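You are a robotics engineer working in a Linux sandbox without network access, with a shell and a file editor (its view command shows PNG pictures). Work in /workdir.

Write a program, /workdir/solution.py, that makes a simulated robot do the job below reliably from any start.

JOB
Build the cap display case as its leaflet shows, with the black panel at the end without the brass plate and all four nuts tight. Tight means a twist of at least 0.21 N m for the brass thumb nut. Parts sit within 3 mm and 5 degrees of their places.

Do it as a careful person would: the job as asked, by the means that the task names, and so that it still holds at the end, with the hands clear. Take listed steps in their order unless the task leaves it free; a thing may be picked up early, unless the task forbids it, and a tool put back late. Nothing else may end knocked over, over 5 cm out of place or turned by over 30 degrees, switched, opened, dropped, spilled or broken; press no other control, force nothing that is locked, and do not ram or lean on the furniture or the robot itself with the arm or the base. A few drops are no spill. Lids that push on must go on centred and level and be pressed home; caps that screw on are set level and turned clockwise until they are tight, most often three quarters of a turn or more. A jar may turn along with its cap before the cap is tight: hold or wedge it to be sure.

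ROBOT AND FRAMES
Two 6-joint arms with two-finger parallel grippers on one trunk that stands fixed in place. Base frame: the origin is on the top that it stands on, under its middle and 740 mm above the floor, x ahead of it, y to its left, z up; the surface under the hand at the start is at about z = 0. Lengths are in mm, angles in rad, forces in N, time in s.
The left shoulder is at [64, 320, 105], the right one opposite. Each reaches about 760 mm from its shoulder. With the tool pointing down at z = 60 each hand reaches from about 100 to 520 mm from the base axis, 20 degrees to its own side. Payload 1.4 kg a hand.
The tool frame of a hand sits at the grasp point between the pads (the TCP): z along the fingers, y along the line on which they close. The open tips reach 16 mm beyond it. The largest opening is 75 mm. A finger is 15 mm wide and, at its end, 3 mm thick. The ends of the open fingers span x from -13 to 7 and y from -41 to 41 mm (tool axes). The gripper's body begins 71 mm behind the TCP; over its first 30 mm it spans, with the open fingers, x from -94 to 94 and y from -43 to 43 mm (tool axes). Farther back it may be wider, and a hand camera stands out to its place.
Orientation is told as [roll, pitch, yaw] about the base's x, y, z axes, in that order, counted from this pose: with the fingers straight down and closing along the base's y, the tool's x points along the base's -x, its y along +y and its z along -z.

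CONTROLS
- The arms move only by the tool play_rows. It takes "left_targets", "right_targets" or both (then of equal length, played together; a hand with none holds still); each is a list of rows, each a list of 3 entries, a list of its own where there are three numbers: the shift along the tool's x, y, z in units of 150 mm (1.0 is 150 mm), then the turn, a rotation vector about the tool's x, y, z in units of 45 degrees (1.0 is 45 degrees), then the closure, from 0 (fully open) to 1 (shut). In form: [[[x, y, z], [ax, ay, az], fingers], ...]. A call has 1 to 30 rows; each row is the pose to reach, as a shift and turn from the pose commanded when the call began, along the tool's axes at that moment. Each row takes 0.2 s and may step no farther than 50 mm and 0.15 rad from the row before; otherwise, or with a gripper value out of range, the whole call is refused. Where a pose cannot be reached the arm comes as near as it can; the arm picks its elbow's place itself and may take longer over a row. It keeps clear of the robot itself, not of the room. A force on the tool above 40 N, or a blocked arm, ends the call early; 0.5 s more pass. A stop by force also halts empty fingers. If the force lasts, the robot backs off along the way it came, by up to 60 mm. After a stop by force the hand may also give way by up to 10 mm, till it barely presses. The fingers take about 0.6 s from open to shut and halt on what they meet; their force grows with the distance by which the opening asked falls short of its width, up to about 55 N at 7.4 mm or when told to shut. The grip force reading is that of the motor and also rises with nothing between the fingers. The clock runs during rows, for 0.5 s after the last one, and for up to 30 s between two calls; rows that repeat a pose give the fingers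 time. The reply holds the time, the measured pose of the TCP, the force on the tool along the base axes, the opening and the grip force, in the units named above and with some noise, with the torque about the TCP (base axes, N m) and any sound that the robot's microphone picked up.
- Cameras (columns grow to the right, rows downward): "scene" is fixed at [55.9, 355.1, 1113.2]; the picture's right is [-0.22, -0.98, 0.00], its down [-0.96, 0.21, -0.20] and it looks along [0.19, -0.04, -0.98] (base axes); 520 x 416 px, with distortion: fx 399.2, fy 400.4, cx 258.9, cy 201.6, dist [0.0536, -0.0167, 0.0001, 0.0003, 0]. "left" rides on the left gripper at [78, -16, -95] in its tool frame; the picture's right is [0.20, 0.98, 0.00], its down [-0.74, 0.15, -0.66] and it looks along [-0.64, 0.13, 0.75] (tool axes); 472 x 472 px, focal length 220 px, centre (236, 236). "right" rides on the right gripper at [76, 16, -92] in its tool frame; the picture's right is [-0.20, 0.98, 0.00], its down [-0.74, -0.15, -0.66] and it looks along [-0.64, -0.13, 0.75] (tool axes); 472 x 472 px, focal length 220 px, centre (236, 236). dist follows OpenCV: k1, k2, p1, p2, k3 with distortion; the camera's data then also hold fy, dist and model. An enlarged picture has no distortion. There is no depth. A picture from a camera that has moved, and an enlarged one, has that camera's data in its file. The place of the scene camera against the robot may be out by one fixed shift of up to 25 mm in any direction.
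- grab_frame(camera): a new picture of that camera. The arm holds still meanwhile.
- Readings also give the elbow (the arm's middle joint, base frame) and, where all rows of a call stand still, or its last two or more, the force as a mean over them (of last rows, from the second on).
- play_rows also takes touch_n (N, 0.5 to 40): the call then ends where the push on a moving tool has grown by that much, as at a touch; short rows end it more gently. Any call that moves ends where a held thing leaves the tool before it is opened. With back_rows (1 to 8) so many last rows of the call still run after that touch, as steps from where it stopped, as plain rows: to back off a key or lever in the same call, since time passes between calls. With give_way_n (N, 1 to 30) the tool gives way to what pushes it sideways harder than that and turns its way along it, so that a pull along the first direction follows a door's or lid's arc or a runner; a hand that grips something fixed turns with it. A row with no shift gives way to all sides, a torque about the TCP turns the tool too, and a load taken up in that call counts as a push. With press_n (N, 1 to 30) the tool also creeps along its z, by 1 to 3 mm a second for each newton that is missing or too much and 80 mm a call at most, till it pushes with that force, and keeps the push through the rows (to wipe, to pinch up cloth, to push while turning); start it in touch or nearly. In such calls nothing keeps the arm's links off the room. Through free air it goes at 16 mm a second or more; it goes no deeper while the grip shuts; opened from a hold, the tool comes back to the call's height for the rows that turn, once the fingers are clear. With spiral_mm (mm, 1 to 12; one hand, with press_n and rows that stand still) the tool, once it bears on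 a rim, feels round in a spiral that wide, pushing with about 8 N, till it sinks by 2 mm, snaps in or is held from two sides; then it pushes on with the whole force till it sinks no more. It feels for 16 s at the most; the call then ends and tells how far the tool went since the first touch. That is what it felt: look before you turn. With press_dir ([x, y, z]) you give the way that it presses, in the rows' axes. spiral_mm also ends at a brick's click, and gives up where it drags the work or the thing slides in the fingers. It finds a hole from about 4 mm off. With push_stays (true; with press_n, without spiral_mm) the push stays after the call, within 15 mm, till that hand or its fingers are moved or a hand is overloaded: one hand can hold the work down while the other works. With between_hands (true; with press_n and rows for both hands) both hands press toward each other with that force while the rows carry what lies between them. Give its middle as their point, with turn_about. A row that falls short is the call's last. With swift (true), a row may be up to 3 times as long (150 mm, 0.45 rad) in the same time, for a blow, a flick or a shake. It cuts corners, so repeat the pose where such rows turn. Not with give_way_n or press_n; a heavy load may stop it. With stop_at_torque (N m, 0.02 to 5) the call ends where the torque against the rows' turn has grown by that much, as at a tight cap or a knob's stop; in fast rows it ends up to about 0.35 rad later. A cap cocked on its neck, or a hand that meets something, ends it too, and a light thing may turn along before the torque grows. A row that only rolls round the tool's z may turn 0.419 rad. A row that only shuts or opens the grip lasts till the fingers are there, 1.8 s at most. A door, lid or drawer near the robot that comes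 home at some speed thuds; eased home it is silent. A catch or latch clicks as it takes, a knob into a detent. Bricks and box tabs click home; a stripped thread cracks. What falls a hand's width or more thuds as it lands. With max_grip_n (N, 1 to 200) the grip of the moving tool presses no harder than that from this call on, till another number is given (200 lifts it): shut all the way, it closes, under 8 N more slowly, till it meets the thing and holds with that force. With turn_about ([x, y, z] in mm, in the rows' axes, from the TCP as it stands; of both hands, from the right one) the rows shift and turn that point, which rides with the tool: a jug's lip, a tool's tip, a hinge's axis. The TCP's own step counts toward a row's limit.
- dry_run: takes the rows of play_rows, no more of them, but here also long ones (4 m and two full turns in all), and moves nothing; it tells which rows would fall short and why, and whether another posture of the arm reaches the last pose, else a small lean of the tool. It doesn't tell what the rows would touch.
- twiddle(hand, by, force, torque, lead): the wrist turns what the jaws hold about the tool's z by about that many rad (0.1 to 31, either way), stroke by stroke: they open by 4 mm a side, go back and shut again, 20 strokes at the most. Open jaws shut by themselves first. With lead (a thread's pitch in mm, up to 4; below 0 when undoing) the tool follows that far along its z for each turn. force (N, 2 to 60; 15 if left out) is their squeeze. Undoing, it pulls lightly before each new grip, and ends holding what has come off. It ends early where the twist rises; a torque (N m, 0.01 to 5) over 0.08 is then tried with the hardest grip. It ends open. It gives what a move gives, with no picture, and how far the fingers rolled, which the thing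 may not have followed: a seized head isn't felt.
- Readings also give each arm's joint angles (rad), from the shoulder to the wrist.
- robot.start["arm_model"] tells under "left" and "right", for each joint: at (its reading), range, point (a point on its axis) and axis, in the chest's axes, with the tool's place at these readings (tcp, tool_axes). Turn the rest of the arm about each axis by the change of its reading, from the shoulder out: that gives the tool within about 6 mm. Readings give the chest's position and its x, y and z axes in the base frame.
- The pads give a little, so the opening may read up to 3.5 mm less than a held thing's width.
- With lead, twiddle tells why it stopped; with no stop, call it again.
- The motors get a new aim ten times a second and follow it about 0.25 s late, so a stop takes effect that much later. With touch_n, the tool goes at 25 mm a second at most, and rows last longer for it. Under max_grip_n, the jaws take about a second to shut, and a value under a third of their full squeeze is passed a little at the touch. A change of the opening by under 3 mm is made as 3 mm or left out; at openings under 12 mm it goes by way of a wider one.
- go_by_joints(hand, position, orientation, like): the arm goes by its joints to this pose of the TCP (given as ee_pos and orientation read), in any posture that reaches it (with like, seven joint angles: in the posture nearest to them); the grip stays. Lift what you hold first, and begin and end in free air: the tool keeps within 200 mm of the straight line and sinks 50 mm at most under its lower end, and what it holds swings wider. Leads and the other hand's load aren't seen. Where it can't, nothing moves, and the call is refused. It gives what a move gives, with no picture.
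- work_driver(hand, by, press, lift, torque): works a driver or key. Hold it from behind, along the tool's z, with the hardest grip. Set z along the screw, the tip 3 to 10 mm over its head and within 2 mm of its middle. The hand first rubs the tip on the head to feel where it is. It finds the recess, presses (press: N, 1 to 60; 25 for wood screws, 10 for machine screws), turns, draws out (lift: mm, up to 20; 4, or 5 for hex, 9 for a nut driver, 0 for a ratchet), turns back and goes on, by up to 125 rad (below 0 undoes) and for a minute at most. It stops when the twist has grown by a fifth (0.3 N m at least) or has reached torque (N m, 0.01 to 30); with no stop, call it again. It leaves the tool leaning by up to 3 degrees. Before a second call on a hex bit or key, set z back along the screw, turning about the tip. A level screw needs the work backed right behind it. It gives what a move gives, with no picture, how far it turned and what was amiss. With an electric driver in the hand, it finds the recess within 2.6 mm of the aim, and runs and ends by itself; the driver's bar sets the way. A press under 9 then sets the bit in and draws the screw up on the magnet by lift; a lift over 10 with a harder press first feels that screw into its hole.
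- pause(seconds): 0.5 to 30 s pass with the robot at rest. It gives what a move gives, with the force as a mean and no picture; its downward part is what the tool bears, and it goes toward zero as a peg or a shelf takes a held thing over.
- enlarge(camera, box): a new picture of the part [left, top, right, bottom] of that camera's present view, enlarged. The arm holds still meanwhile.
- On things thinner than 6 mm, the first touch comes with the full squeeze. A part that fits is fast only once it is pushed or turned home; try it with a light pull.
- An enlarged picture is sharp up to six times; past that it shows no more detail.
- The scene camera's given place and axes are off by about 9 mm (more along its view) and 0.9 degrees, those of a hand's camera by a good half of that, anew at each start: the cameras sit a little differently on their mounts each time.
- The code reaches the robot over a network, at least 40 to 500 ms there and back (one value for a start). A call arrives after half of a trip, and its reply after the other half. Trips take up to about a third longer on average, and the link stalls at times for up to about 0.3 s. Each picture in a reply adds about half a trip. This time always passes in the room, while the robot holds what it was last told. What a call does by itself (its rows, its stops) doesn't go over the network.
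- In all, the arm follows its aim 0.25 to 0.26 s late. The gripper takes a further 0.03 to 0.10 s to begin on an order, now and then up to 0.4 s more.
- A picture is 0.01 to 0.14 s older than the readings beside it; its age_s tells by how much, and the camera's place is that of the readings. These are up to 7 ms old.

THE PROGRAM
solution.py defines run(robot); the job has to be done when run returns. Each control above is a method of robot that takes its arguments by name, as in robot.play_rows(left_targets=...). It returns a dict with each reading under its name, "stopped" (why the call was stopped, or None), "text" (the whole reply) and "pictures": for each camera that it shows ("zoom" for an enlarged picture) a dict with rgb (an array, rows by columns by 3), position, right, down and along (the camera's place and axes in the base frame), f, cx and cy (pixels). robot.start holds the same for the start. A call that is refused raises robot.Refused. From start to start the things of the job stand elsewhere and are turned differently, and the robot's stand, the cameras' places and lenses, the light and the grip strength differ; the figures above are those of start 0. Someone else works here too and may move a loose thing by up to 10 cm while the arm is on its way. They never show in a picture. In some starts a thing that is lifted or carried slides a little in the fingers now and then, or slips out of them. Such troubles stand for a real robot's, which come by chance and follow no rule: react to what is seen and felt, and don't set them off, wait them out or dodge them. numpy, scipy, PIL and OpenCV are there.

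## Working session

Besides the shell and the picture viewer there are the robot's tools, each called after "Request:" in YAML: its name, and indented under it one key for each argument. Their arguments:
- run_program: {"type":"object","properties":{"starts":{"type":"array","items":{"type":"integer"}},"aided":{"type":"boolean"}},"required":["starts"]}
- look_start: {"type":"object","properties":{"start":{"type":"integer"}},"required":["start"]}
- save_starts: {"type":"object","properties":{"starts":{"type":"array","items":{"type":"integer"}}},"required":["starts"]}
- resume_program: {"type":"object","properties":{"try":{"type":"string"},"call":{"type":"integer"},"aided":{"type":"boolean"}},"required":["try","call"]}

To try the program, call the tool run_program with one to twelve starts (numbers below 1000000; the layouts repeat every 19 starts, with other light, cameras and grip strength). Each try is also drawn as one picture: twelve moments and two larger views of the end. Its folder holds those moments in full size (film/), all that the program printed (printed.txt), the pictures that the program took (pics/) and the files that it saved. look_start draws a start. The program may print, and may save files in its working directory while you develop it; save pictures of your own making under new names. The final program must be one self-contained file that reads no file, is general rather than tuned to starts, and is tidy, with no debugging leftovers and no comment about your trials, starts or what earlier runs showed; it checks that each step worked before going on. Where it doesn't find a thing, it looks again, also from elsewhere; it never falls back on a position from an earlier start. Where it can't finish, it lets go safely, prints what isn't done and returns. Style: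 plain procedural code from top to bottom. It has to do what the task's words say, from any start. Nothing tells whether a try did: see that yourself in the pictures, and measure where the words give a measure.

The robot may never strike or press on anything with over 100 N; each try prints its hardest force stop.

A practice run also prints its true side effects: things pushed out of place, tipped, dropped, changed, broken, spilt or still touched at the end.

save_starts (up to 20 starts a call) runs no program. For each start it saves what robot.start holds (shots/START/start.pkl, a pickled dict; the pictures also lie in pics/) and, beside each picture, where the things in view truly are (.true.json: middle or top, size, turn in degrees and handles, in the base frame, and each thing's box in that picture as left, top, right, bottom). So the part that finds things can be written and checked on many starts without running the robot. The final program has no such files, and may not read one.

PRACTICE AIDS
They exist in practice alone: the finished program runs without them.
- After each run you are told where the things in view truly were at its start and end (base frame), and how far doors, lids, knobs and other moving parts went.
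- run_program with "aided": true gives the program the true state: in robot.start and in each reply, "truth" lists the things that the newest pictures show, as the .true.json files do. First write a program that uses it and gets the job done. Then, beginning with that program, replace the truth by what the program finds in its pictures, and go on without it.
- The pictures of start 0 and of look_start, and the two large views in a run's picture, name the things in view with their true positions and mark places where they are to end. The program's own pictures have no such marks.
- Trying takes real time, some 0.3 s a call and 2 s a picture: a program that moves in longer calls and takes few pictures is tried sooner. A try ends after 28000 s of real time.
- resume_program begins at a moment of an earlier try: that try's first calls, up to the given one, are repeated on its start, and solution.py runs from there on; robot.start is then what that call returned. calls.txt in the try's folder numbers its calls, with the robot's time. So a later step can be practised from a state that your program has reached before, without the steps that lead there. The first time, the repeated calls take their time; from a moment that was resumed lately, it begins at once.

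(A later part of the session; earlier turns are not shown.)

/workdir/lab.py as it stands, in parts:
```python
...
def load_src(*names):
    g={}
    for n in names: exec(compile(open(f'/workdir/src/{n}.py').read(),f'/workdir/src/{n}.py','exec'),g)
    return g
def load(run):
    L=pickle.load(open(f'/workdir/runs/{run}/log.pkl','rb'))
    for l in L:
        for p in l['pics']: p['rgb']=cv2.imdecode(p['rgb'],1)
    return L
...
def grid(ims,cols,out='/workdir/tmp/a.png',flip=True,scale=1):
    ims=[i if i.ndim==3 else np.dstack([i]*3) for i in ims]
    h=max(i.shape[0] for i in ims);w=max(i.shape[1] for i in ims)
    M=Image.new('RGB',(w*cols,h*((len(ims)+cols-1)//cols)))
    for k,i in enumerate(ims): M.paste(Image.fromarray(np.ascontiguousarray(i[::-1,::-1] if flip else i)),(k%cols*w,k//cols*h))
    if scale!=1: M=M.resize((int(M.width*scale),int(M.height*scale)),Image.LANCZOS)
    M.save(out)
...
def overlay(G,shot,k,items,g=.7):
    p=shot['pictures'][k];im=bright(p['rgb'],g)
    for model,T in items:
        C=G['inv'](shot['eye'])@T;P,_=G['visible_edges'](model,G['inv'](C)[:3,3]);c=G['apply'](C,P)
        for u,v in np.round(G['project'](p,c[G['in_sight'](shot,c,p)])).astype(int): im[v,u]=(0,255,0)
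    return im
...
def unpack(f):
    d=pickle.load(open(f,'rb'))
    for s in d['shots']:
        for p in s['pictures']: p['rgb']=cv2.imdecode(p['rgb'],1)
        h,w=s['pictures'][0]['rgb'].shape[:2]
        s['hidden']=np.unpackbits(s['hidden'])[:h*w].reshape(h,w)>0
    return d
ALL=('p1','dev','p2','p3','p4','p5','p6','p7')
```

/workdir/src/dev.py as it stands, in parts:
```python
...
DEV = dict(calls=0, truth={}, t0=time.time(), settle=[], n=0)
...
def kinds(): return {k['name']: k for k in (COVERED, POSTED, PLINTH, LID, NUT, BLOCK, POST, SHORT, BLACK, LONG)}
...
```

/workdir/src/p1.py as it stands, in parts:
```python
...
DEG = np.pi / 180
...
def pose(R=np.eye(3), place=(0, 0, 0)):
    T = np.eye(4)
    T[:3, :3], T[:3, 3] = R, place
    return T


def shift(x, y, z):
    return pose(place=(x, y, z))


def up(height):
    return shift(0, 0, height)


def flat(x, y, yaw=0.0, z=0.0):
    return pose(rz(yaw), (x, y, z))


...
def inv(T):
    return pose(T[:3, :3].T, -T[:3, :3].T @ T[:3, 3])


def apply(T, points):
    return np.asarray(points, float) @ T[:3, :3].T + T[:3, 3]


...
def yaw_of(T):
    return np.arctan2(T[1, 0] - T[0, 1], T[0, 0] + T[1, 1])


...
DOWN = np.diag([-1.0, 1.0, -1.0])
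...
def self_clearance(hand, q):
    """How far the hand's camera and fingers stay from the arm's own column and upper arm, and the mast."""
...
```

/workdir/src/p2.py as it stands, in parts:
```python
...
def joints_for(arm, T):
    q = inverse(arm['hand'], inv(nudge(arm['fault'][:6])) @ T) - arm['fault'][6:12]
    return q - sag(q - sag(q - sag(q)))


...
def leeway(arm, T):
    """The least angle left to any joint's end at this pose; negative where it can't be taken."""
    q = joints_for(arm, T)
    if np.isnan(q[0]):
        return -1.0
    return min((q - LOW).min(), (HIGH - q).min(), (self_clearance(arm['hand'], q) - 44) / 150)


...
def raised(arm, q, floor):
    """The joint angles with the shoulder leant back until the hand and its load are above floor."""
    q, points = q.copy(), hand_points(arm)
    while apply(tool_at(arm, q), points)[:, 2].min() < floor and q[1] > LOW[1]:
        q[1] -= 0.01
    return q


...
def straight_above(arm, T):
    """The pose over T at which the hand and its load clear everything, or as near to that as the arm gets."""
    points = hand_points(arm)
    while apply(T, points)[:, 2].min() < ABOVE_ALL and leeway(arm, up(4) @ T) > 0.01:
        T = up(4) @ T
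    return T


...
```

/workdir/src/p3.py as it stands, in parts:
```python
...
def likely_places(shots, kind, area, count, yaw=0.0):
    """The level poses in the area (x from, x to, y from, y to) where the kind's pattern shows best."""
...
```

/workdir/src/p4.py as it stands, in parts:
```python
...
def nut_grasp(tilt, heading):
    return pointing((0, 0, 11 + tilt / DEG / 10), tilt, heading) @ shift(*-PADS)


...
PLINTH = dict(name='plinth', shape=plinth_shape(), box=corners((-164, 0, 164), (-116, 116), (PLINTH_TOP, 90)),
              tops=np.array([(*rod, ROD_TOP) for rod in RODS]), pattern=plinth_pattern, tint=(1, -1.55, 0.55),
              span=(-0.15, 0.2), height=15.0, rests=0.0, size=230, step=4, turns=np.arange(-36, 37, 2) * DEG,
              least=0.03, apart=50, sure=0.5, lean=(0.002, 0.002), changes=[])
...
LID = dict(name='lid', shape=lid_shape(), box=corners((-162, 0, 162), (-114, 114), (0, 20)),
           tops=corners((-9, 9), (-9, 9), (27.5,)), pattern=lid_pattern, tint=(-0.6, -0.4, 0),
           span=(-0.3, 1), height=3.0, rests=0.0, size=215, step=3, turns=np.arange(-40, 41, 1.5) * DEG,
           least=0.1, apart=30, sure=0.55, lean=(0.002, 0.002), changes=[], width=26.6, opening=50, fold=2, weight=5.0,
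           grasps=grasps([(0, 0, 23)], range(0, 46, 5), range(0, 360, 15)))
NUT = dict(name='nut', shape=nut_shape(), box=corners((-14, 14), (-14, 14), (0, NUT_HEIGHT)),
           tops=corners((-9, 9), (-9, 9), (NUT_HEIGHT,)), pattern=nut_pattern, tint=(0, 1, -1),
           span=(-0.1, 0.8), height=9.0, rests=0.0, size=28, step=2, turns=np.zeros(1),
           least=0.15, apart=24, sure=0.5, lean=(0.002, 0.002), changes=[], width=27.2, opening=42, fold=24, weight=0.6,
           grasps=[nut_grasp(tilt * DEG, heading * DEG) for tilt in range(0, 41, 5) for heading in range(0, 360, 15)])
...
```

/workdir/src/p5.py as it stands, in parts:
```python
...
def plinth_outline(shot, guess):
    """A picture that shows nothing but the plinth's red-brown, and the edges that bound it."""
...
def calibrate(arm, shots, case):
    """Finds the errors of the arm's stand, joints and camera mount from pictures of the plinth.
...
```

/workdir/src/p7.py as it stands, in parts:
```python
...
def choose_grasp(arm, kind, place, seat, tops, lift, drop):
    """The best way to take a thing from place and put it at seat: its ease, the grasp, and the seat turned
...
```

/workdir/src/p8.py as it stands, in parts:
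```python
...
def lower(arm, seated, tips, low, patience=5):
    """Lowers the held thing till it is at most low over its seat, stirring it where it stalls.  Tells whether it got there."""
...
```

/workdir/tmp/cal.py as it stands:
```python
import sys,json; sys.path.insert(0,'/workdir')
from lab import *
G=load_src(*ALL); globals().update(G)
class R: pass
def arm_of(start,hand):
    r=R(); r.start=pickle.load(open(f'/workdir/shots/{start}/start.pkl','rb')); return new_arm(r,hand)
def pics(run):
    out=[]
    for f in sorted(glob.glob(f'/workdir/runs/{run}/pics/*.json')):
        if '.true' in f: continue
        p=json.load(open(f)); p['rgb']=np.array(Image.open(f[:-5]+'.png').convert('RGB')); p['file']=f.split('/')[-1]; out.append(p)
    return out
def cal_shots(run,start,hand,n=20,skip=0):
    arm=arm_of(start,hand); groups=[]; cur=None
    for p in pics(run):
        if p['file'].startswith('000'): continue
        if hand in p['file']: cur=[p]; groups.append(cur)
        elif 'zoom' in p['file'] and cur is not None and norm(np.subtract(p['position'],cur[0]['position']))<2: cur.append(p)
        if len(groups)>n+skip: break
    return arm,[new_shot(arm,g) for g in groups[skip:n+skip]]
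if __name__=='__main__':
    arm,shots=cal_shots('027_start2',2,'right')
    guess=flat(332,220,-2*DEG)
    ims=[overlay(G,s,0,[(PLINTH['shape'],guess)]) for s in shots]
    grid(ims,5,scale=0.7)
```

View /workdir/tmp/a.png

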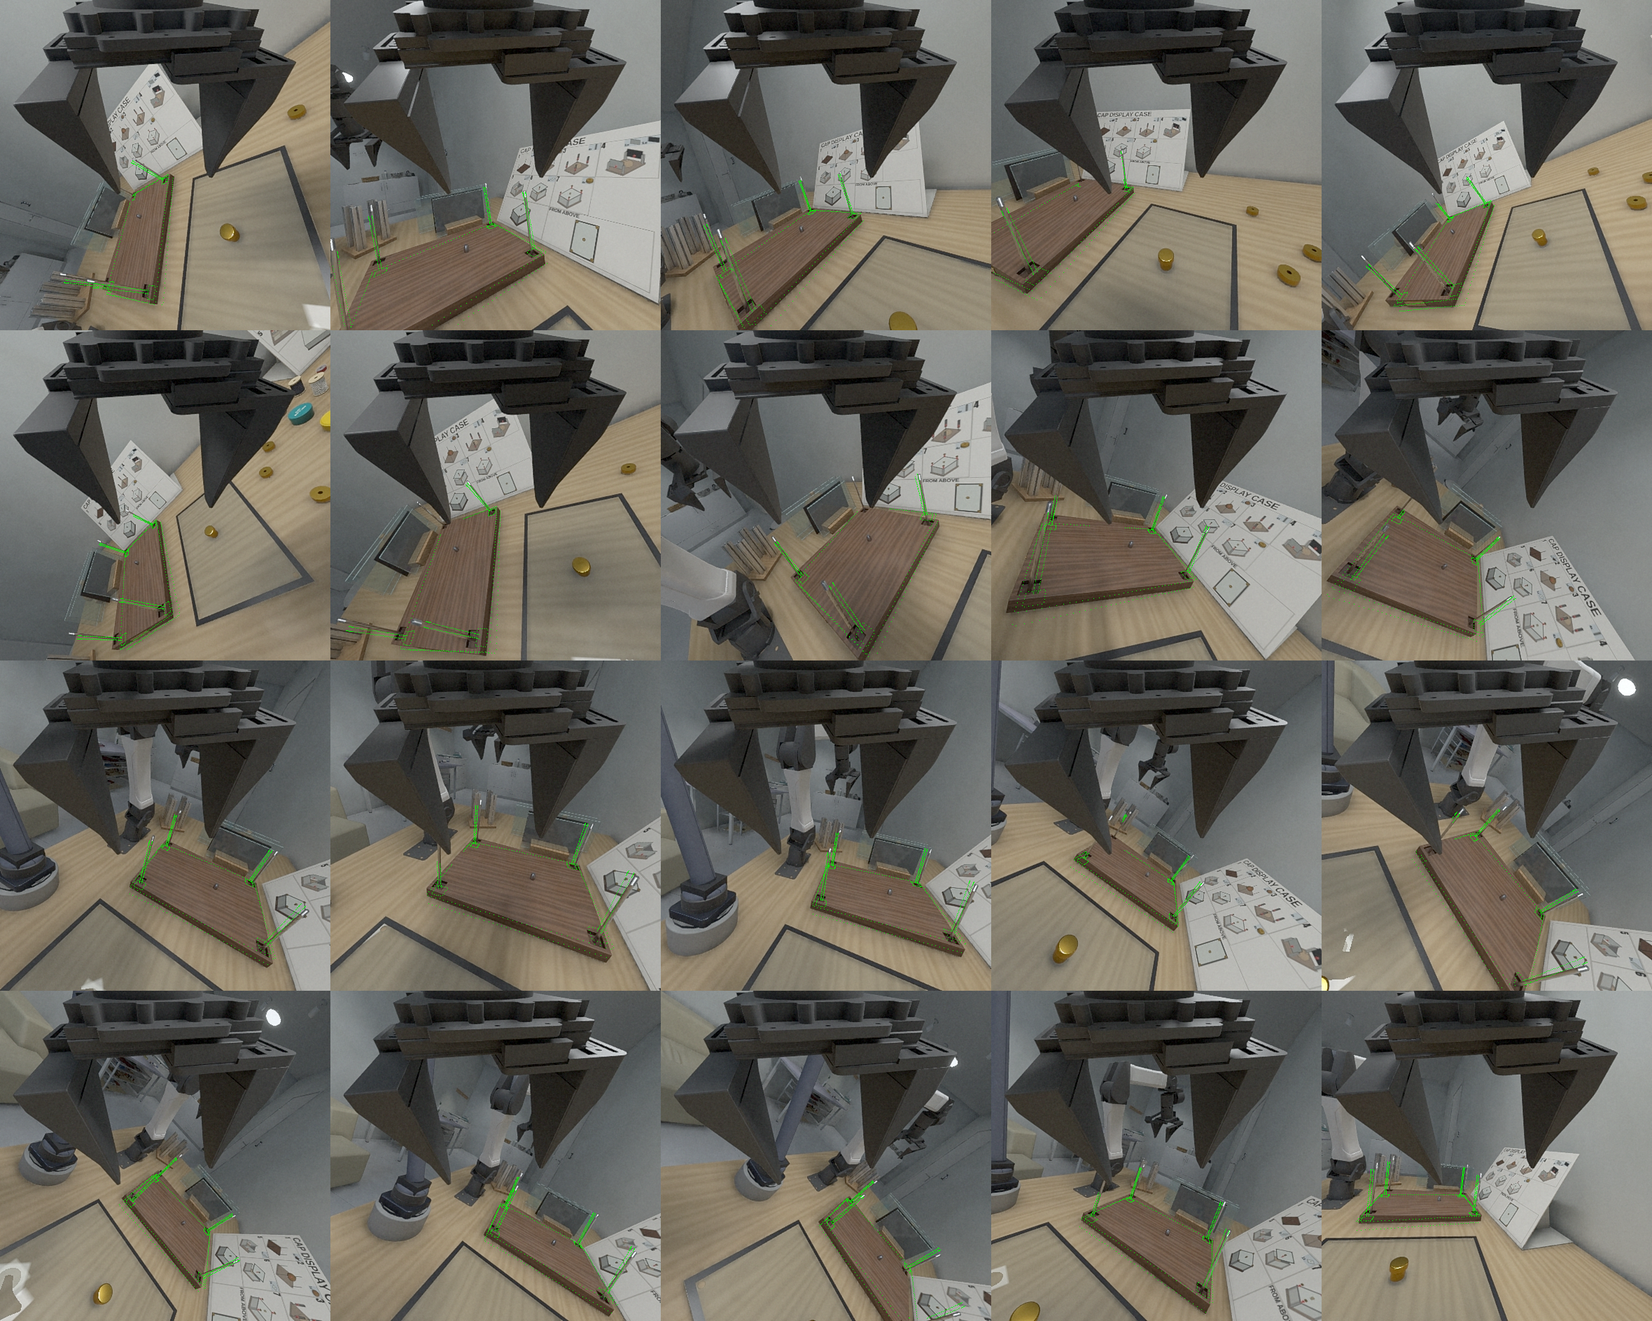

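```bash
cd /workdir; cat > tmp/cal2.py <<'E'
import sys; sys.path.insert(0,'/workdir/tmp')
from cal import *
arm,shots=cal_shots('027_start2',2,'right')
d=unpack('runs/027_start2/k0097_over_plinth.pkl')
guess=likely_places(d['shots'],PLINTH,(220, 430, 60, 400),1)[0]; print(guess[:2,3],yaw_of(guess)/DEG)
old=G['sighting']; last=[None]
def s(shot,g,reach):
    try: r=old(shot,g,reach)
    except Exception as e: print('ERR',reach,e); raise
    if last[0]!=reach: print('\nreach',reach,end=' '); last[0]=reach
    print('%.2f'%r[2],end=' '); return r
G['sighting']=s
try: print(calibrate(arm,shots,guess),DEV['cal'])
except Exception as e: print(e)
arm=arm_of(9,'right'); shots=unpack('runs/027_start9/k0179_cal_right.pkl')['shots']
print(calibrate(arm,shots,flat(320,212,0)),DEV['cal'])
ims=[overlay(G,dict(s,pictures=[dict(p,rgb=p['rgb'].astype('uint8')) for p in plinth_outline(s,inv(s['eye'])@flat(320,212,0))[0]]),0,[(PLINTH['shape'],flat(320,212,0))]) for s in shots[::2]]
ims+=[overlay(G,s,0,[]) for s in shots[::4]]
grid(ims,5,scale=0.6)
E
python3 tmp/cal2.py
```

```text
[336. 220.] -2.0

reach 45 0.72 0.64 0.76 0.56 0.49 0.18 0.73 0.83 0.54 0.53 0.74 0.62 0.71 0.00 0.70 0.60 0.68 0.64 0.64 0.02 
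reach 30 0.75 0.71 0.74 0.61 0.54 0.26 0.72 0.85 0.70 0.81 0.72 0.66 0.73 0.06 0.73 0.62 0.75 0.67 0.71 0.02 
reach 20 0.79 0.73 0.74 0.68 0.56 0.32 0.73 0.84 0.72 0.80 0.78 0.67 0.74 0.00 0.74 0.64 0.78 0.74 0.74 0.03 
reach 14 0.80 0.77 0.76 0.66 0.62 0.36 0.74 0.84 0.71 0.80 0.77 0.74 0.74 ERR 14 Matrix is not positive definite
Matrix is not positive definite

reach 45 0.14 0.09 0.23 0.62 0.28 0.30 0.31 0.21 0.29 0.20 0.54 0.18 0.08 0.02 0.14 0.23 0.04 0.47 0.33 0.31 
reach 30 0.12 0.23 0.29 0.41 0.30 0.34 0.25 0.29 0.26 0.21 0.12 0.32 0.10 0.04 0.21 0.31 0.03 0.34 0.36 0.36 
reach 20 0.11 0.19 0.37 0.39 0.28 0.35 0.27 0.27 0.28 0.18 0.16 0.31 0.14 0.11 0.33 0.28 0.05 0.40 0.32 0.40 
reach 14 0.06 0.23 0.37 0.33 0.28 0.38 0.30 0.31 0.39 0.19 0.19 0.31 0.19 0.15 0.27 0.32 0.05 0.29 0.26 0.39 
reach 9 0.05 0.17 0.29 0.42 0.22 0.39 0.36 0.39 0.41 0.23 0.21 0.29 0.14 0.10 0.24 0.33 0.05 0.33 0.19 0.34 
reach 7 0.23 0.24 0.22 0.21 0.19 0.31 0.24 0.21 0.27 0.24 0.19 0.19 0.28 0.22 0.25 0.26 0.24 0.18 0.22 0.23 
reach 5 0.27 0.30 0.21 0.25 0.21 0.34 0.25 0.29 0.28 0.27 0.21 0.20 0.25 0.31 0.26 0.28 0.25 0.22 0.22 0.28 
reach 3.5 0.27 0.29 0.25 0.27 0.23 0.34 0.26 0.28 0.27 0.31 0.23 0.19 0.24 0.29 0.27 0.28 0.22 0.24 0.23 0.29 
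reach 2 0.28 0.29 0.27 0.29 0.24 0.35 0.28 0.26 0.28 0.30 0.24 0.18 0.24 0.26 0.27 0.29 0.27 0.25 0.24 0.31 0.29 0.28 0.27 0.30 0.25 0.36 0.28 0.25 0.29 0.33 0.25 0.17 0.24 0.25 0.24 0.29 0.27 0.26 0.25 0.30 None (np.float64(0.2711943452274498), np.float64(0.6207361047796732))
```

View /workdir/tmp/a.png

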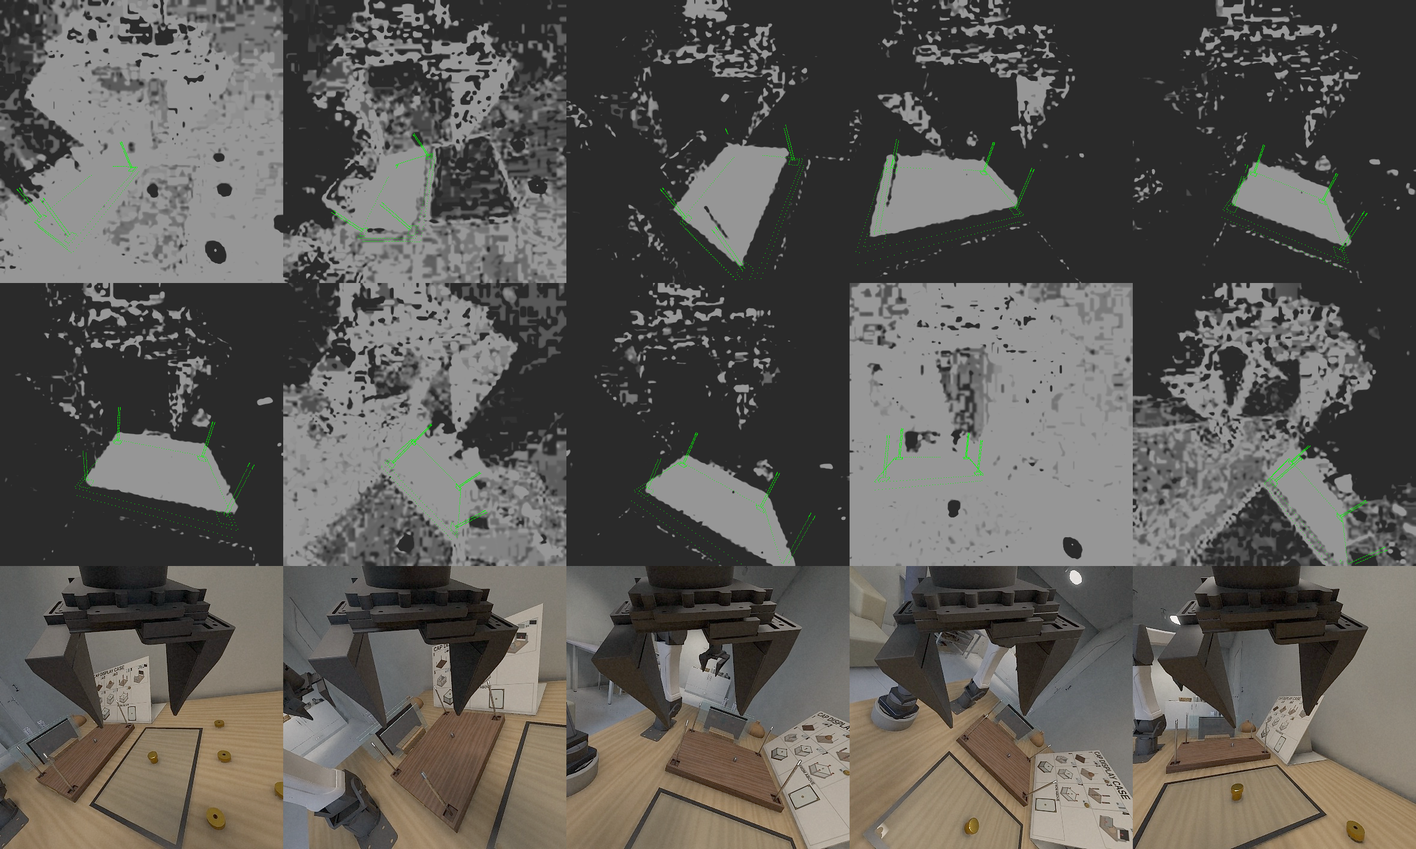

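```bash
cd /workdir; grep -B4 -A12 "WIDTH" runs/027_start11/out.txt | cut -c1-170 | grep -v "lower"; grep -B2 -A8 "no longer" runs/027_start3/out.txt runs/027_start11/out.txt -h | cut -c1-170 | grep "nut"; cat tmp/plan.py | head -50
```

```text
[709] STEP 5 the cap block
[709] grasp cap block 0.28 tilt 15
[715] hover cap block [393.9 559.5   0.3] d [-0.  0.  0.] [-0.1 -0.5 -0. ] yaw -1.6 lean [-0. -0.] agree 0.25 err[-49. -29.]
[718] gripped 0.0 [ 0.05  0.12 -0.06  0.8   0.56  2.42]
[718] WIDTH 0.0
[718] TROUBLE the cap block is not in the fingers
[735] locate plinth [300.   95.    0.3] d [-0.  -0.1 -0.2] [-0.7 -0.2  0.3] yaw 11.9 lean [-0.1  0. ] agree 0.82 err[0. 1.]
[745] locate cap block [394.8 563.5   0.5] d [ 0.  -0.   1.5] [0.7 4.1 0.1] yaw -0.2 lean [-0.  -0.1] agree 0.26 err[-50. -33.]
[757] locate cap block [341.1 529.6   0.9] d [ 0.1 -0.1 -0.8] [-6.9 -2.4  0.9] yaw -0.8 lean [-0.1 -0.1] agree 0.64 err[4. 0.]
[757] grasp cap block 0.29 tilt 10
[762] hover cap block [342.9 529.2   1. ] d [ 0. -0.  0.] [ 1.8 -0.3  0.1] yaw -0.8 lean [-0.1 -0.1] agree 0.60 err[2. 1.]
[765] gripped 20.3 [-0.14 -0.01  0.08 -0.16 -0.39  0.63]
[766] lifted [ 1.12  0.09 -0.19] [-1.2 -0.8 -3. ] 20.3
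[774] case_left plinth [301.2  95.7   0.9] d [-0.  -0.   0.1] [1.3 0.5 0.9] yaw 12.0 lean [-0.  0.] agree 0.88 err[-1.  0.]
[774] held cap block [332.7  99.6  51.4] d [-0.1  0.3 -0. ] [ 1.4 -1.3  0.7] yaw -93.4 lean [-0.   0.1] agree 0.73 err[1. 2.]
[529] grasp nut 0.28 tilt 15
[536] hover nut [ 566.6 -261.9   -0.2] d [-0. -0. -0.] [ 0.3 -0.   0. ] yaw 0.0 lean [0. 0.] agree 0.13 err[-73. -37.]
[536] TROUBLE the nut is no longer in its place
[561] locate nut [281.9 -87.5   3.1] d [ 0. -0.  0.] [ 2.   2.2 -0. ] yaw 1.3 lean [0.2 0.3] agree 0.69 err[1. 0.]
[571] locate nut [277.4   7.6   3.9] d [ 0.  -0.   0.3] [-0.4  1.4  1.4] yaw 1.6 lean [0.2 0.3] agree 0.72 err[ 1. -0.]
[580] locate nut [401.5 -86.7   4.2] d [ 0.  -0.   2.8] [1.6 0.3 1.5] yaw 4.1 lean [0.2 0.3] agree 0.74 err[3. 0.]
[589] locate nut [ 566.1 -261.8   -0.2] d [ 0.  0. -0.] [-0.2  0.1 -0. ] yaw 0.0 lean [0. 0.] agree 0.04 err[-73. -37.]
[603] locate nut [ 490.5 -301.1    0.8] d [ 0.  -0.   2.7] [ 0.5 -1.1  0.8] yaw 2.7 lean [-0. -0.] agree 0.80 err[3. 2.]
[603] grasp nut 0.30 tilt 0
[609] hover nut [ 491.1 -301.7    0.8] d [ 0. -0. -0.] [ 0.6 -0.7 -0. ] yaw 2.7 lean [-0. -0.] agree 0.95 err[2. 3.]
[1345] hover nut [348.8 157.  147.2] d [-0. -0.  0.] [-0.4  1.6  0. ] yaw -25.8 lean [0. 0.] agree 0.27 err[1. 3.]
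[1345] TROUBLE the nut is no longer in its place
[1371] locate nut [252.8  39.3 147.2] d [ 0. -0.  3.] [2.  2.6 0.2] yaw 15.2 lean [-0. -0.] agree 0.97 err[-0.  1.]
[1381] locate nut [234.1 130.  147.8] d [ 0.  -0.   2.1] [ 2.8 -0.7  0.8] yaw 14.2 lean [-0. -0.] agree 0.95 err[-0.  1.]
[1391] locate nut [349.7 159.4 147.5] d [ 0. -0.  0.] [-0.6  4.1  0.3] yaw -25.8 lean [-0.  0.] agree 0.97 err[0. 1.]
[1397] hover nut [349.7 159.2 147.3] d [ 0. -0.  0.] [ 0.1 -0.2  0.1] yaw -25.8 lean [-0.  0.] agree 0.94 err[0. 1.]
import sys,json,os;sys.path.insert(0,'.')
from lab import *
G=load_src('p1','p2','dev','p3','p4','p7');globals().update(G)
def layout(s):
    T={}
    for c in('scene','left','right'):
        for t in json.load(open(f'/workdir/shots/{s}/pics/000_{c}.true.json'))['things']:
            T.setdefault(t['name'],{})[tuple(t['centre'][:2])]=t
    return {k:list(v.values()) for k,v in T.items()}
A,B,YAW=map(float,sys.argv[1:4])
case=flat(60,300,YAW*DEG)@shift(A,-B,0);print(case[:2,3])
L=dict(hand='left',fault=np.zeros(18));R=dict(hand='right',fault=np.zeros(18))
for s in sorted(map(int,os.listdir('shots'))):
    t=layout(s);th=[dict(kind=PLINTH,pose=case)];t0=time.time()
    for n,K in(('slotted post',POST),('short panel',SHORT),('back panel',BLACK),('long panel',LONG),('cap block',BLOCK)):
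        th+=[dict(kind=K,pose=flat(*x['centre'][:2],x['yaw']*DEG,K['rests'])) for x in t[n]]
    o=[]
    def go(K,seat,lift,rise,arm=L):
        c=[]
        for x in th:
            if x['kind'] is K and not x.get('done'):
                tops=np.vstack([apply(y['kind']['tops'] is not None and y['pose'],y['kind']['tops']) for y in th if y is not x])
                c.append((*choose_grasp(arm,K,x['pose'],case@seat,tops,lift,rise),x,tops))
        w,g,turned,x,tops=max(c,key=lambda c:c[0])
        pv=ease_of_putting(arm,K,turned@g,tops,rise)[1]
        o.append('%s%5.2f t%2.0f%s%s'%(K['name'][0],w,np.arccos(-g[2,2])/DEG,'p%.0f'%(pv/DEG) if pv else '','o%+.0f'%(apply(turned@g,PADS)-turned[:3,3])[0] if K is LONG else ''));x['pose']=turned;x['done']=1
    go(BLOCK,flat(*PEG,0,24),40,30)
    for k in(0,3,1,2): go(POST,flat(*RODS[k],0,144),float(sys.argv[4]),150)
    go(SHORT,flat(-146,0,np.pi/2,143),float(sys.argv[5]),128);go(BLACK,flat(146,0,np.pi/2,143),float(sys.argv[5]),128)
    for y in(-98,98): go(LONG,flat(0,y,0,143),float(sys.argv[5]),128)
    print('%2d'%s,' | '.join(o),'%.0fs'%(time.time()-t0))
```

```bash
cd /workdir; cat > tmp/t3.py <<'E'
import sys; sys.path.insert(0,'/workdir')
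from lab import *
G=load_src(*ALL); globals().update(G)
class U(pickle.Unpickler):
    def persistent_load(s,i): return None if i=='robot' else kinds()[i]
def state(f): return U(open('/workdir/runs/'+f,'rb')).load()[0]
if __name__=='__main__':
  job=state('027_start1/state2.pkl'); arm=job['right']
  nut=min([t for t in job['things'] if t['kind'] is NUT],key=lambda t:t['pose'][0,3])
  lid=[t for t in job['things'] if t['kind'] is LID][0]
  tops=np.vstack([apply(o['pose'],o['kind']['tops']) for o in job['things'] if o is not nut])
  w,g,seat=choose_grasp(arm,NUT,nut['pose'],lid['pose']@shift(60,48,3),tops,40,8)
  T=nut['pose']@g; print(nut['pose'][:3,3],w,yaw_of(T@pose(DOWN))/DEG)
  arm['width']=42
  for z in (0,45,90,140,190):
    q=joints_for(arm,up(z)@T); print(z,q,leeway(arm,up(z)@T),self_clearance('right',q))
  S=straight_above(arm,up(45)@T); print(S[:3,3], raised(arm,joints_for(arm,S),178))
  for tilt in (0,15,30):
    print(tilt,[('%.2f'%min(leeway(arm,up(z)@nut['pose']@nut_grasp(tilt*DEG,h*DEG)) for z in (0,45,100,170))) for h in range(-180,180,20)])
E
python3 tmp/t3.py; grep -h "hover" runs/027_start*/out.txt | sed 's/.*hover \([a-z]*\) .*agree \([0-9.]*\).*/\1 \2/' | sort | awk '{a[$1]=a[$1]" "$2} END{for(k in a) print k, substr(a[k],1,70)}'
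```

```text
[ 125.84 -202.2    -0.78] 0.24169280147516703 -60.039494388474324
0 [ 0.62 -0.63  2.68  1.11  0.04 -1.69] 0.24187310877608506 80.28096631641276
45 [ 0.62 -0.66  2.51  1.31  0.04 -1.68] 0.22138506203880204 80.25021114960337
90 [ 0.61 -0.65  2.33  1.48  0.04 -1.68] 0.05006053440490521 64.74497463671592
140 [ 0.61 -0.61  2.11  1.66  0.04 -1.67] -0.1237489545635726 75.0668169731753
190 [ 0.6  -0.53  1.86  1.83  0.03 -1.67] -0.29274112166119703 96.61569205162041
[ 124.34 -199.61  119.22] [ 0.61 -1.54  2.28  1.52  0.04 -1.68]
0 ['-0.24', '-0.27', '-0.70', '-0.98', '-0.47', '-0.26', '-0.22', '-0.20', '-0.17', '-0.15', '-0.14', '-0.13', '-0.27', '-0.21', '-0.14', '-0.16', '-0.18', '-0.21']
15 ['-0.36', '-0.51', '-0.84', '-1.02', '-0.70', '-0.37', '-0.32', '-0.25', '-0.17', '-0.10', '-0.04', '-0.04', '-0.27', '-0.21', '-0.08', '-0.14', '-0.22', '-0.29']
30 ['-0.50', '-0.70', '-0.92', '-1.05', '-0.83', '-0.61', '-0.46', '-0.38', '-0.28', '-0.15', '-0.01', '-0.04', '-0.26', '-0.20', '-0.10', '-0.24', '-0.35', '-0.44']
cap  0.25 0.39 0.48 0.49 0.50 0.53 0.55 0.55 0.60 0.61 0.67
nut  0.00 0.13 0.27 0.73 0.78 0.83 0.84 0.87 0.89 0.89 0.90 0.90 0.90 0.90
lid  0.44 0.68 0.84 0.84 0.86 0.86 0.86 0.87 0.88 0.88 0.89 0.91 0.91 0.92
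short  0.82 0.85 0.90 0.93 0.95 0.95 0.97 0.97
plinth  0.79 0.85 0.86 0.86 0.87 0.87 0.87 0.87 0.88 0.88 0.89 0.89 0.90 0.90
long  0.60 0.62 0.68 0.81 0.87 0.87 0.88 0.89 0.89 0.92 0.93 0.93 0.94 0.94
post  0.46 0.50 0.54 0.56 0.58 0.58 0.59 0.59 0.60 0.61 0.62 0.62 0.62 0.62
black  0.79 0.84 0.85 0.85 0.85 0.89 0.89 0.92
```

```bash
cd /workdir; cp -r src src_old2; python3 - <<'E'
import re,glob
import numpy as np
# largest sideways offsets in lower() of steps that worked, by step
for s in (1,3,5,6,11,12):
    step=None; out={}
    for l in open(f'runs/027_start{s}/out.txt'):
        m=re.match(r'\[\d+\] STEP (\d+)',l)
        if m: step=int(m.group(1))
        m=re.match(r'\[\d+\] lower \S+ (\[\[.*?\]\])',l)
        if m:
            a=np.array(eval(m.group(1))); out[step]=max(out.get(step,0),np.hypot(a[:,0],a[:,1]).max())
    print(s,{k:round(float(v),1) for k,v in out.items()})
E
grep -h "case_right\|case_left" runs/027_start{1,3,5,6,11,12}/out.txt | sed 's/.*\(case_[a-z]*\) \([a-z ]*\) \[.*agree \([0-9.]*\).*/\1_\2 \3/; s/ with /W/' | sort | awk '{a[$1]=a[$1]" "$2} END{for(k in a) print k, substr(a[k],1,80)}'; grep -h "confirm" runs/027_start{1,3,5,6,11,12}/out.txt | sed 's/.*confirm \([a-z]*\) .*agree \([0-9.]*\).*/\1 \2/' | sort | awk '{a[$1]=a[$1]" "$2} END{for(k in a) print k, substr(a[k],1,70)}'
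```

```text
1 {2: 2.0, 5: 1.5, 6: 2.0, 7: 3.4, 8: 10.3, 9: 1.5, 10: 0.8, 11: 2.4, 12: 2.5, 13: 1.6, 14: 1.7, 15: 1.3, 16: 0.4, 17: 2.7, 18: 0.2}
3 {2: 2.0, 5: 2.0, 6: 2.4, 7: 3.9, 8: 2.4, 9: 1.0, 10: 1.2, 11: 1.2, 12: 1.9, 13: 1.9, 14: 0.8, 15: 2.2, 16: 1.1, 17: 1.0, 18: 0.8}
5 {2: 2.4, 5: 1.4, 6: 1.8, 7: 2.8, 8: 3.4, 9: 1.9, 10: 2.0, 11: 2.2, 12: 2.7, 13: 2.7, 14: 1.2, 15: 1.0, 16: 0.5, 17: 1.0, 18: 0.3}
6 {2: 1.6, 5: 2.0, 6: 3.5, 7: 1.9, 8: 1.9, 9: 3.4, 10: 1.3, 11: 2.0, 12: 1.5, 13: 1.8, 14: 0.9, 15: 0.8, 16: 0.3, 17: 1.4, 18: 0.9}
11 {2: 2.1, 5: 0.6, 6: 1.6, 7: 5.4, 8: 4.7, 9: 1.2, 10: 1.0, 11: 3.7, 12: 2.5, 13: 1.4, 14: 1.1, 15: 1.1, 16: 0.5, 17: 0.9, 18: 1.1}
12 {2: 2.6, 5: 1.4, 6: 2.5, 7: 5.7, 8: 3.4, 9: 0.7, 10: 1.6, 11: 1.6, 12: 1.7, 13: 1.5, 14: 1.1, 15: 1.6, 16: 0.9, 17: 0.9, 18: 1.1}
case_left_plinthWposts  0.51 0.55 0.55 0.59 0.60 0.63 0.63 0.64 0.64 0.64 0.65 0.65 0.65 0.66 0.66 0.66
case_left_case  0.44 0.45 0.47 0.47 0.49 0.49 0.50 0.50 0.51 0.52 0.52 0.52 0.53 0.53 0.54 0.55
case_right_case  0.49 0.52 0.53 0.57 0.57 0.59 0.60 0.60 0.61 0.61 0.62 0.63 0.64 0.66 0.66 0.66
case_left_plinth  0.00 0.38 0.41 0.44 0.48 0.53 0.54 0.56 0.57 0.58 0.58 0.63 0.64 0.64 0.66 0.66
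case_right_plinthWposts  0.33 0.33 0.34 0.36 0.39 0.44 0.45 0.47 0.48 0.49 0.55 0.56 0.60 0.62 0.63 0.63
cap  0.57 0.62 0.63 0.63 0.64 0.66
nut  0.89 0.90 0.90 0.92 0.92 0.92 0.92 0.93 0.93 0.93 0.93 0.93 0.93 0.94
lid  0.86 0.92 0.92 0.93 0.93 0.93
short  0.78 0.79 0.81 0.82 0.93 0.94
long  0.78 0.79 0.85 0.88 0.89 0.90 0.90 0.90 0.92 0.93 0.95 0.96
post  0.68 0.69 0.71 0.71 0.72 0.72 0.73 0.73 0.73 0.75 0.75 0.76 0.77 0.77
black  0.76 0.77 0.81 0.82 0.82 0.86
```

```bash
cd /workdir; wc -l src/*; cat mk.sh; cat src/p1*
```

```text
   64 src/dev.py
   30 src/e1.py
   26 src/e2.py
   32 src/e3.py
   82 src/kin.py
  161 src/p1.py
  245 src/p2.py
  214 src/p3.py
  160 src/p4.py
   52 src/p5.py
  133 src/p6.py
   47 src/p7.py
  337 src/p8.py
  349 src/p9.py
   63 src/s1.py
 1995 total
#!/bin/bash
# usage: mk.sh [state.pkl to resume from]
cd /workdir
{ cat src/p1.py; if [ -n "$1" ]; then echo "RESUME = '/workdir/runs/$1'"; else echo "RESUME = None"; fi; cat src/dev.py src/p2.py src/p3.py src/p4.py src/p5.py src/p6.py src/p7.py; [ -f src/p8.py ] && cat src/p8.py; cat src/p9.py; } > solution.py
python3 -c "import sys;sys.path.insert(0,'/workdir');import solution" && wc -l solution.py
"""Builds the cap display case.  Lengths are in mm, angles in rad, poses are 4 x 4 matrices."""
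import itertools

import cv2
import numpy as np
from scipy import ndimage
from scipy.optimize import least_squares
from scipy.spatial.transform import Rotation


class Trouble(Exception):
    """A step did not work."""


# ---------------------------------------------------------------- poses

DEG = np.pi / 180


def rot(vector):
    return cv2.Rodrigues(np.array(vector, float))[0]


def rotvec(R):
    return Rotation.from_matrix(R).as_rotvec()


def rx(angle):
    return rot([angle, 0, 0])


def ry(angle):
    return rot([0, angle, 0])


def rz(angle):
    return rot([0, 0, angle])


def pose(R=np.eye(3), place=(0, 0, 0)):
    T = np.eye(4)
    T[:3, :3], T[:3, 3] = R, place
    return T


def shift(x, y, z):
    return pose(place=(x, y, z))


def up(height):
    return shift(0, 0, height)


def flat(x, y, yaw=0.0, z=0.0):
    return pose(rz(yaw), (x, y, z))


def nudge(six):
    return pose(rot(six[:3]), six[3:6])


def six_of(T):
    return np.r_[rotvec(T[:3, :3]), T[:3, 3]]


def inv(T):
    return pose(T[:3, :3].T, -T[:3, :3].T @ T[:3, 3])


def apply(T, points):
    return np.asarray(points, float) @ T[:3, :3].T + T[:3, 3]


def between(A, B, part):
    turn = rot(part * rotvec(A[:3, :3].T @ B[:3, :3]))
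    return pose(A[:3, :3] @ turn, A[:3, 3] + part * (B[:3, 3] - A[:3, 3]))


def yaw_of(T):
    return np.arctan2(T[1, 0] - T[0, 1], T[0, 0] + T[1, 1])


def wrap(angle, period=2 * np.pi):
    return (angle + period / 2) % period - period / 2


def norm(vectors):
    return np.linalg.norm(vectors, axis=-1)


def corners(xs, ys, zs):
    return np.array(list(itertools.product(xs, ys, zs)), float)


# ---------------------------------------------------------------- the arms' geometry

DOWN = np.diag([-1.0, 1.0, -1.0])
SIDE = {'left': 1.0, 'right': -1.0}
LOW = np.array([-2.58, -1.535, 0.55, -1.535, -1.535, -2.059])
HIGH = np.array([2.58, 2.059, 3.054, 1.535, 1.535, 2.059])
UPPER, FORE, FORE_BEND = 264.0, np.hypot(245.0, 60.0), np.arctan2(60.0, 245.0)
WRIST_TO_TCP = pose(DOWN, (-44, 0, -166.3))
PADS = np.array([-3.0, 0.0, 8.0])


def shoulder(hand):
    return np.array([60.0, 300.0 * SIDE[hand], 105.0])


def forward(hand, q):
    """The tool's pose at the joint angles: base yaw, shoulder, elbow, wrist pitch, wrist yaw, roll."""
    T = pose(rz(q[0]), shoulder(hand)) @ pose(ry(q[1]), (20, 0, 0))
    T = T @ pose(ry(q[2] - np.pi / 2), (0, 0, UPPER)) @ pose(ry(q[3] - np.pi / 2), (245, 0, 60))
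    return T @ pose(rx(q[4]) @ rz(q[5]), (0, 0, -74)) @ WRIST_TO_TCP


def inverse(hand, T):
    """The joint angles for a pose of the tool; not numbers where the arm is too short."""
    wrist = apply(T, WRIST_TO_TCP[:3, 3]) - shoulder(hand)
    yaw = np.arctan2(wrist[1], wrist[0])
    R = rz(-yaw) @ T[:3, :3] @ DOWN
    pitch, swing, roll = np.arctan2(R[0, 2], R[2, 2]), -np.arcsin(R[1, 2]), np.arctan2(R[1, 0], R[1, 1])
    out, up = np.hypot(*wrist[:2]) - 20 + 74 * np.sin(pitch), wrist[2] + 74 * np.cos(pitch)
    span = np.hypot(out, up)
    if not UPPER - FORE < span < UPPER + FORE:
        return np.full(6, np.nan)
    lean = np.arctan2(out, up) - np.arccos((UPPER ** 2 + span ** 2 - FORE ** 2) / (2 * UPPER * span))
    elbow = np.pi - np.arccos((UPPER ** 2 + FORE ** 2 - span ** 2) / (2 * UPPER * FORE)) + FORE_BEND
    return np.array([yaw, lean, elbow, pitch - lean - elbow + np.pi, swing, roll])


def pointing(place, tilt, heading, roll=0.0):
    """A pose of the tool whose fingers lean from straight down by tilt toward heading."""
    return pose(rz(heading) @ ry(-tilt) @ rz(roll) @ DOWN, place)


def hand_parts(hand, width):
    """Two fingers and their carriage as corner points in the tool's frame."""
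    parts = []
    for side in (-1, 1):
        inner = side * width / 2
        parts.append(np.vstack([corners((-13, 7), (inner, inner + side * 3.5), (16,)),
                                corners((-90, 8), (inner, inner + side * 12), (-55,)),
                                corners((-62, 6), (inner + side * 23,), (-44, -55))]))
    return parts + [corners((-95, 8), (-50, 50), (-55, -110))]


def camera_box(hand):
    return corners((72, 98), (-6 * SIDE[hand], -29 * SIDE[hand]), (-89, -116))


def self_clearance(hand, q):
    """How far the hand's camera and fingers stay from the arm's own column and upper arm, and the mast."""
    points = apply(forward(hand, q), np.vstack([camera_box(hand), corners((-13, 7), (-40, 40), (16,))]))
    root = shoulder(hand) + rz(q[0]) @ [20, 0, 0]
    way = rz(q[0]) @ ry(q[1]) @ [0, 0, 1]
    along = np.clip((points - root) @ way, 0, UPPER)
    column = np.hypot(norm(points[:, :2] - shoulder(hand)[:2]), np.maximum(points[:, 2] - 105, 0))
    return min(norm(points - root - along[:, None] * way).min(), column.min(), norm(points[:, :2]).min() - 15)
```

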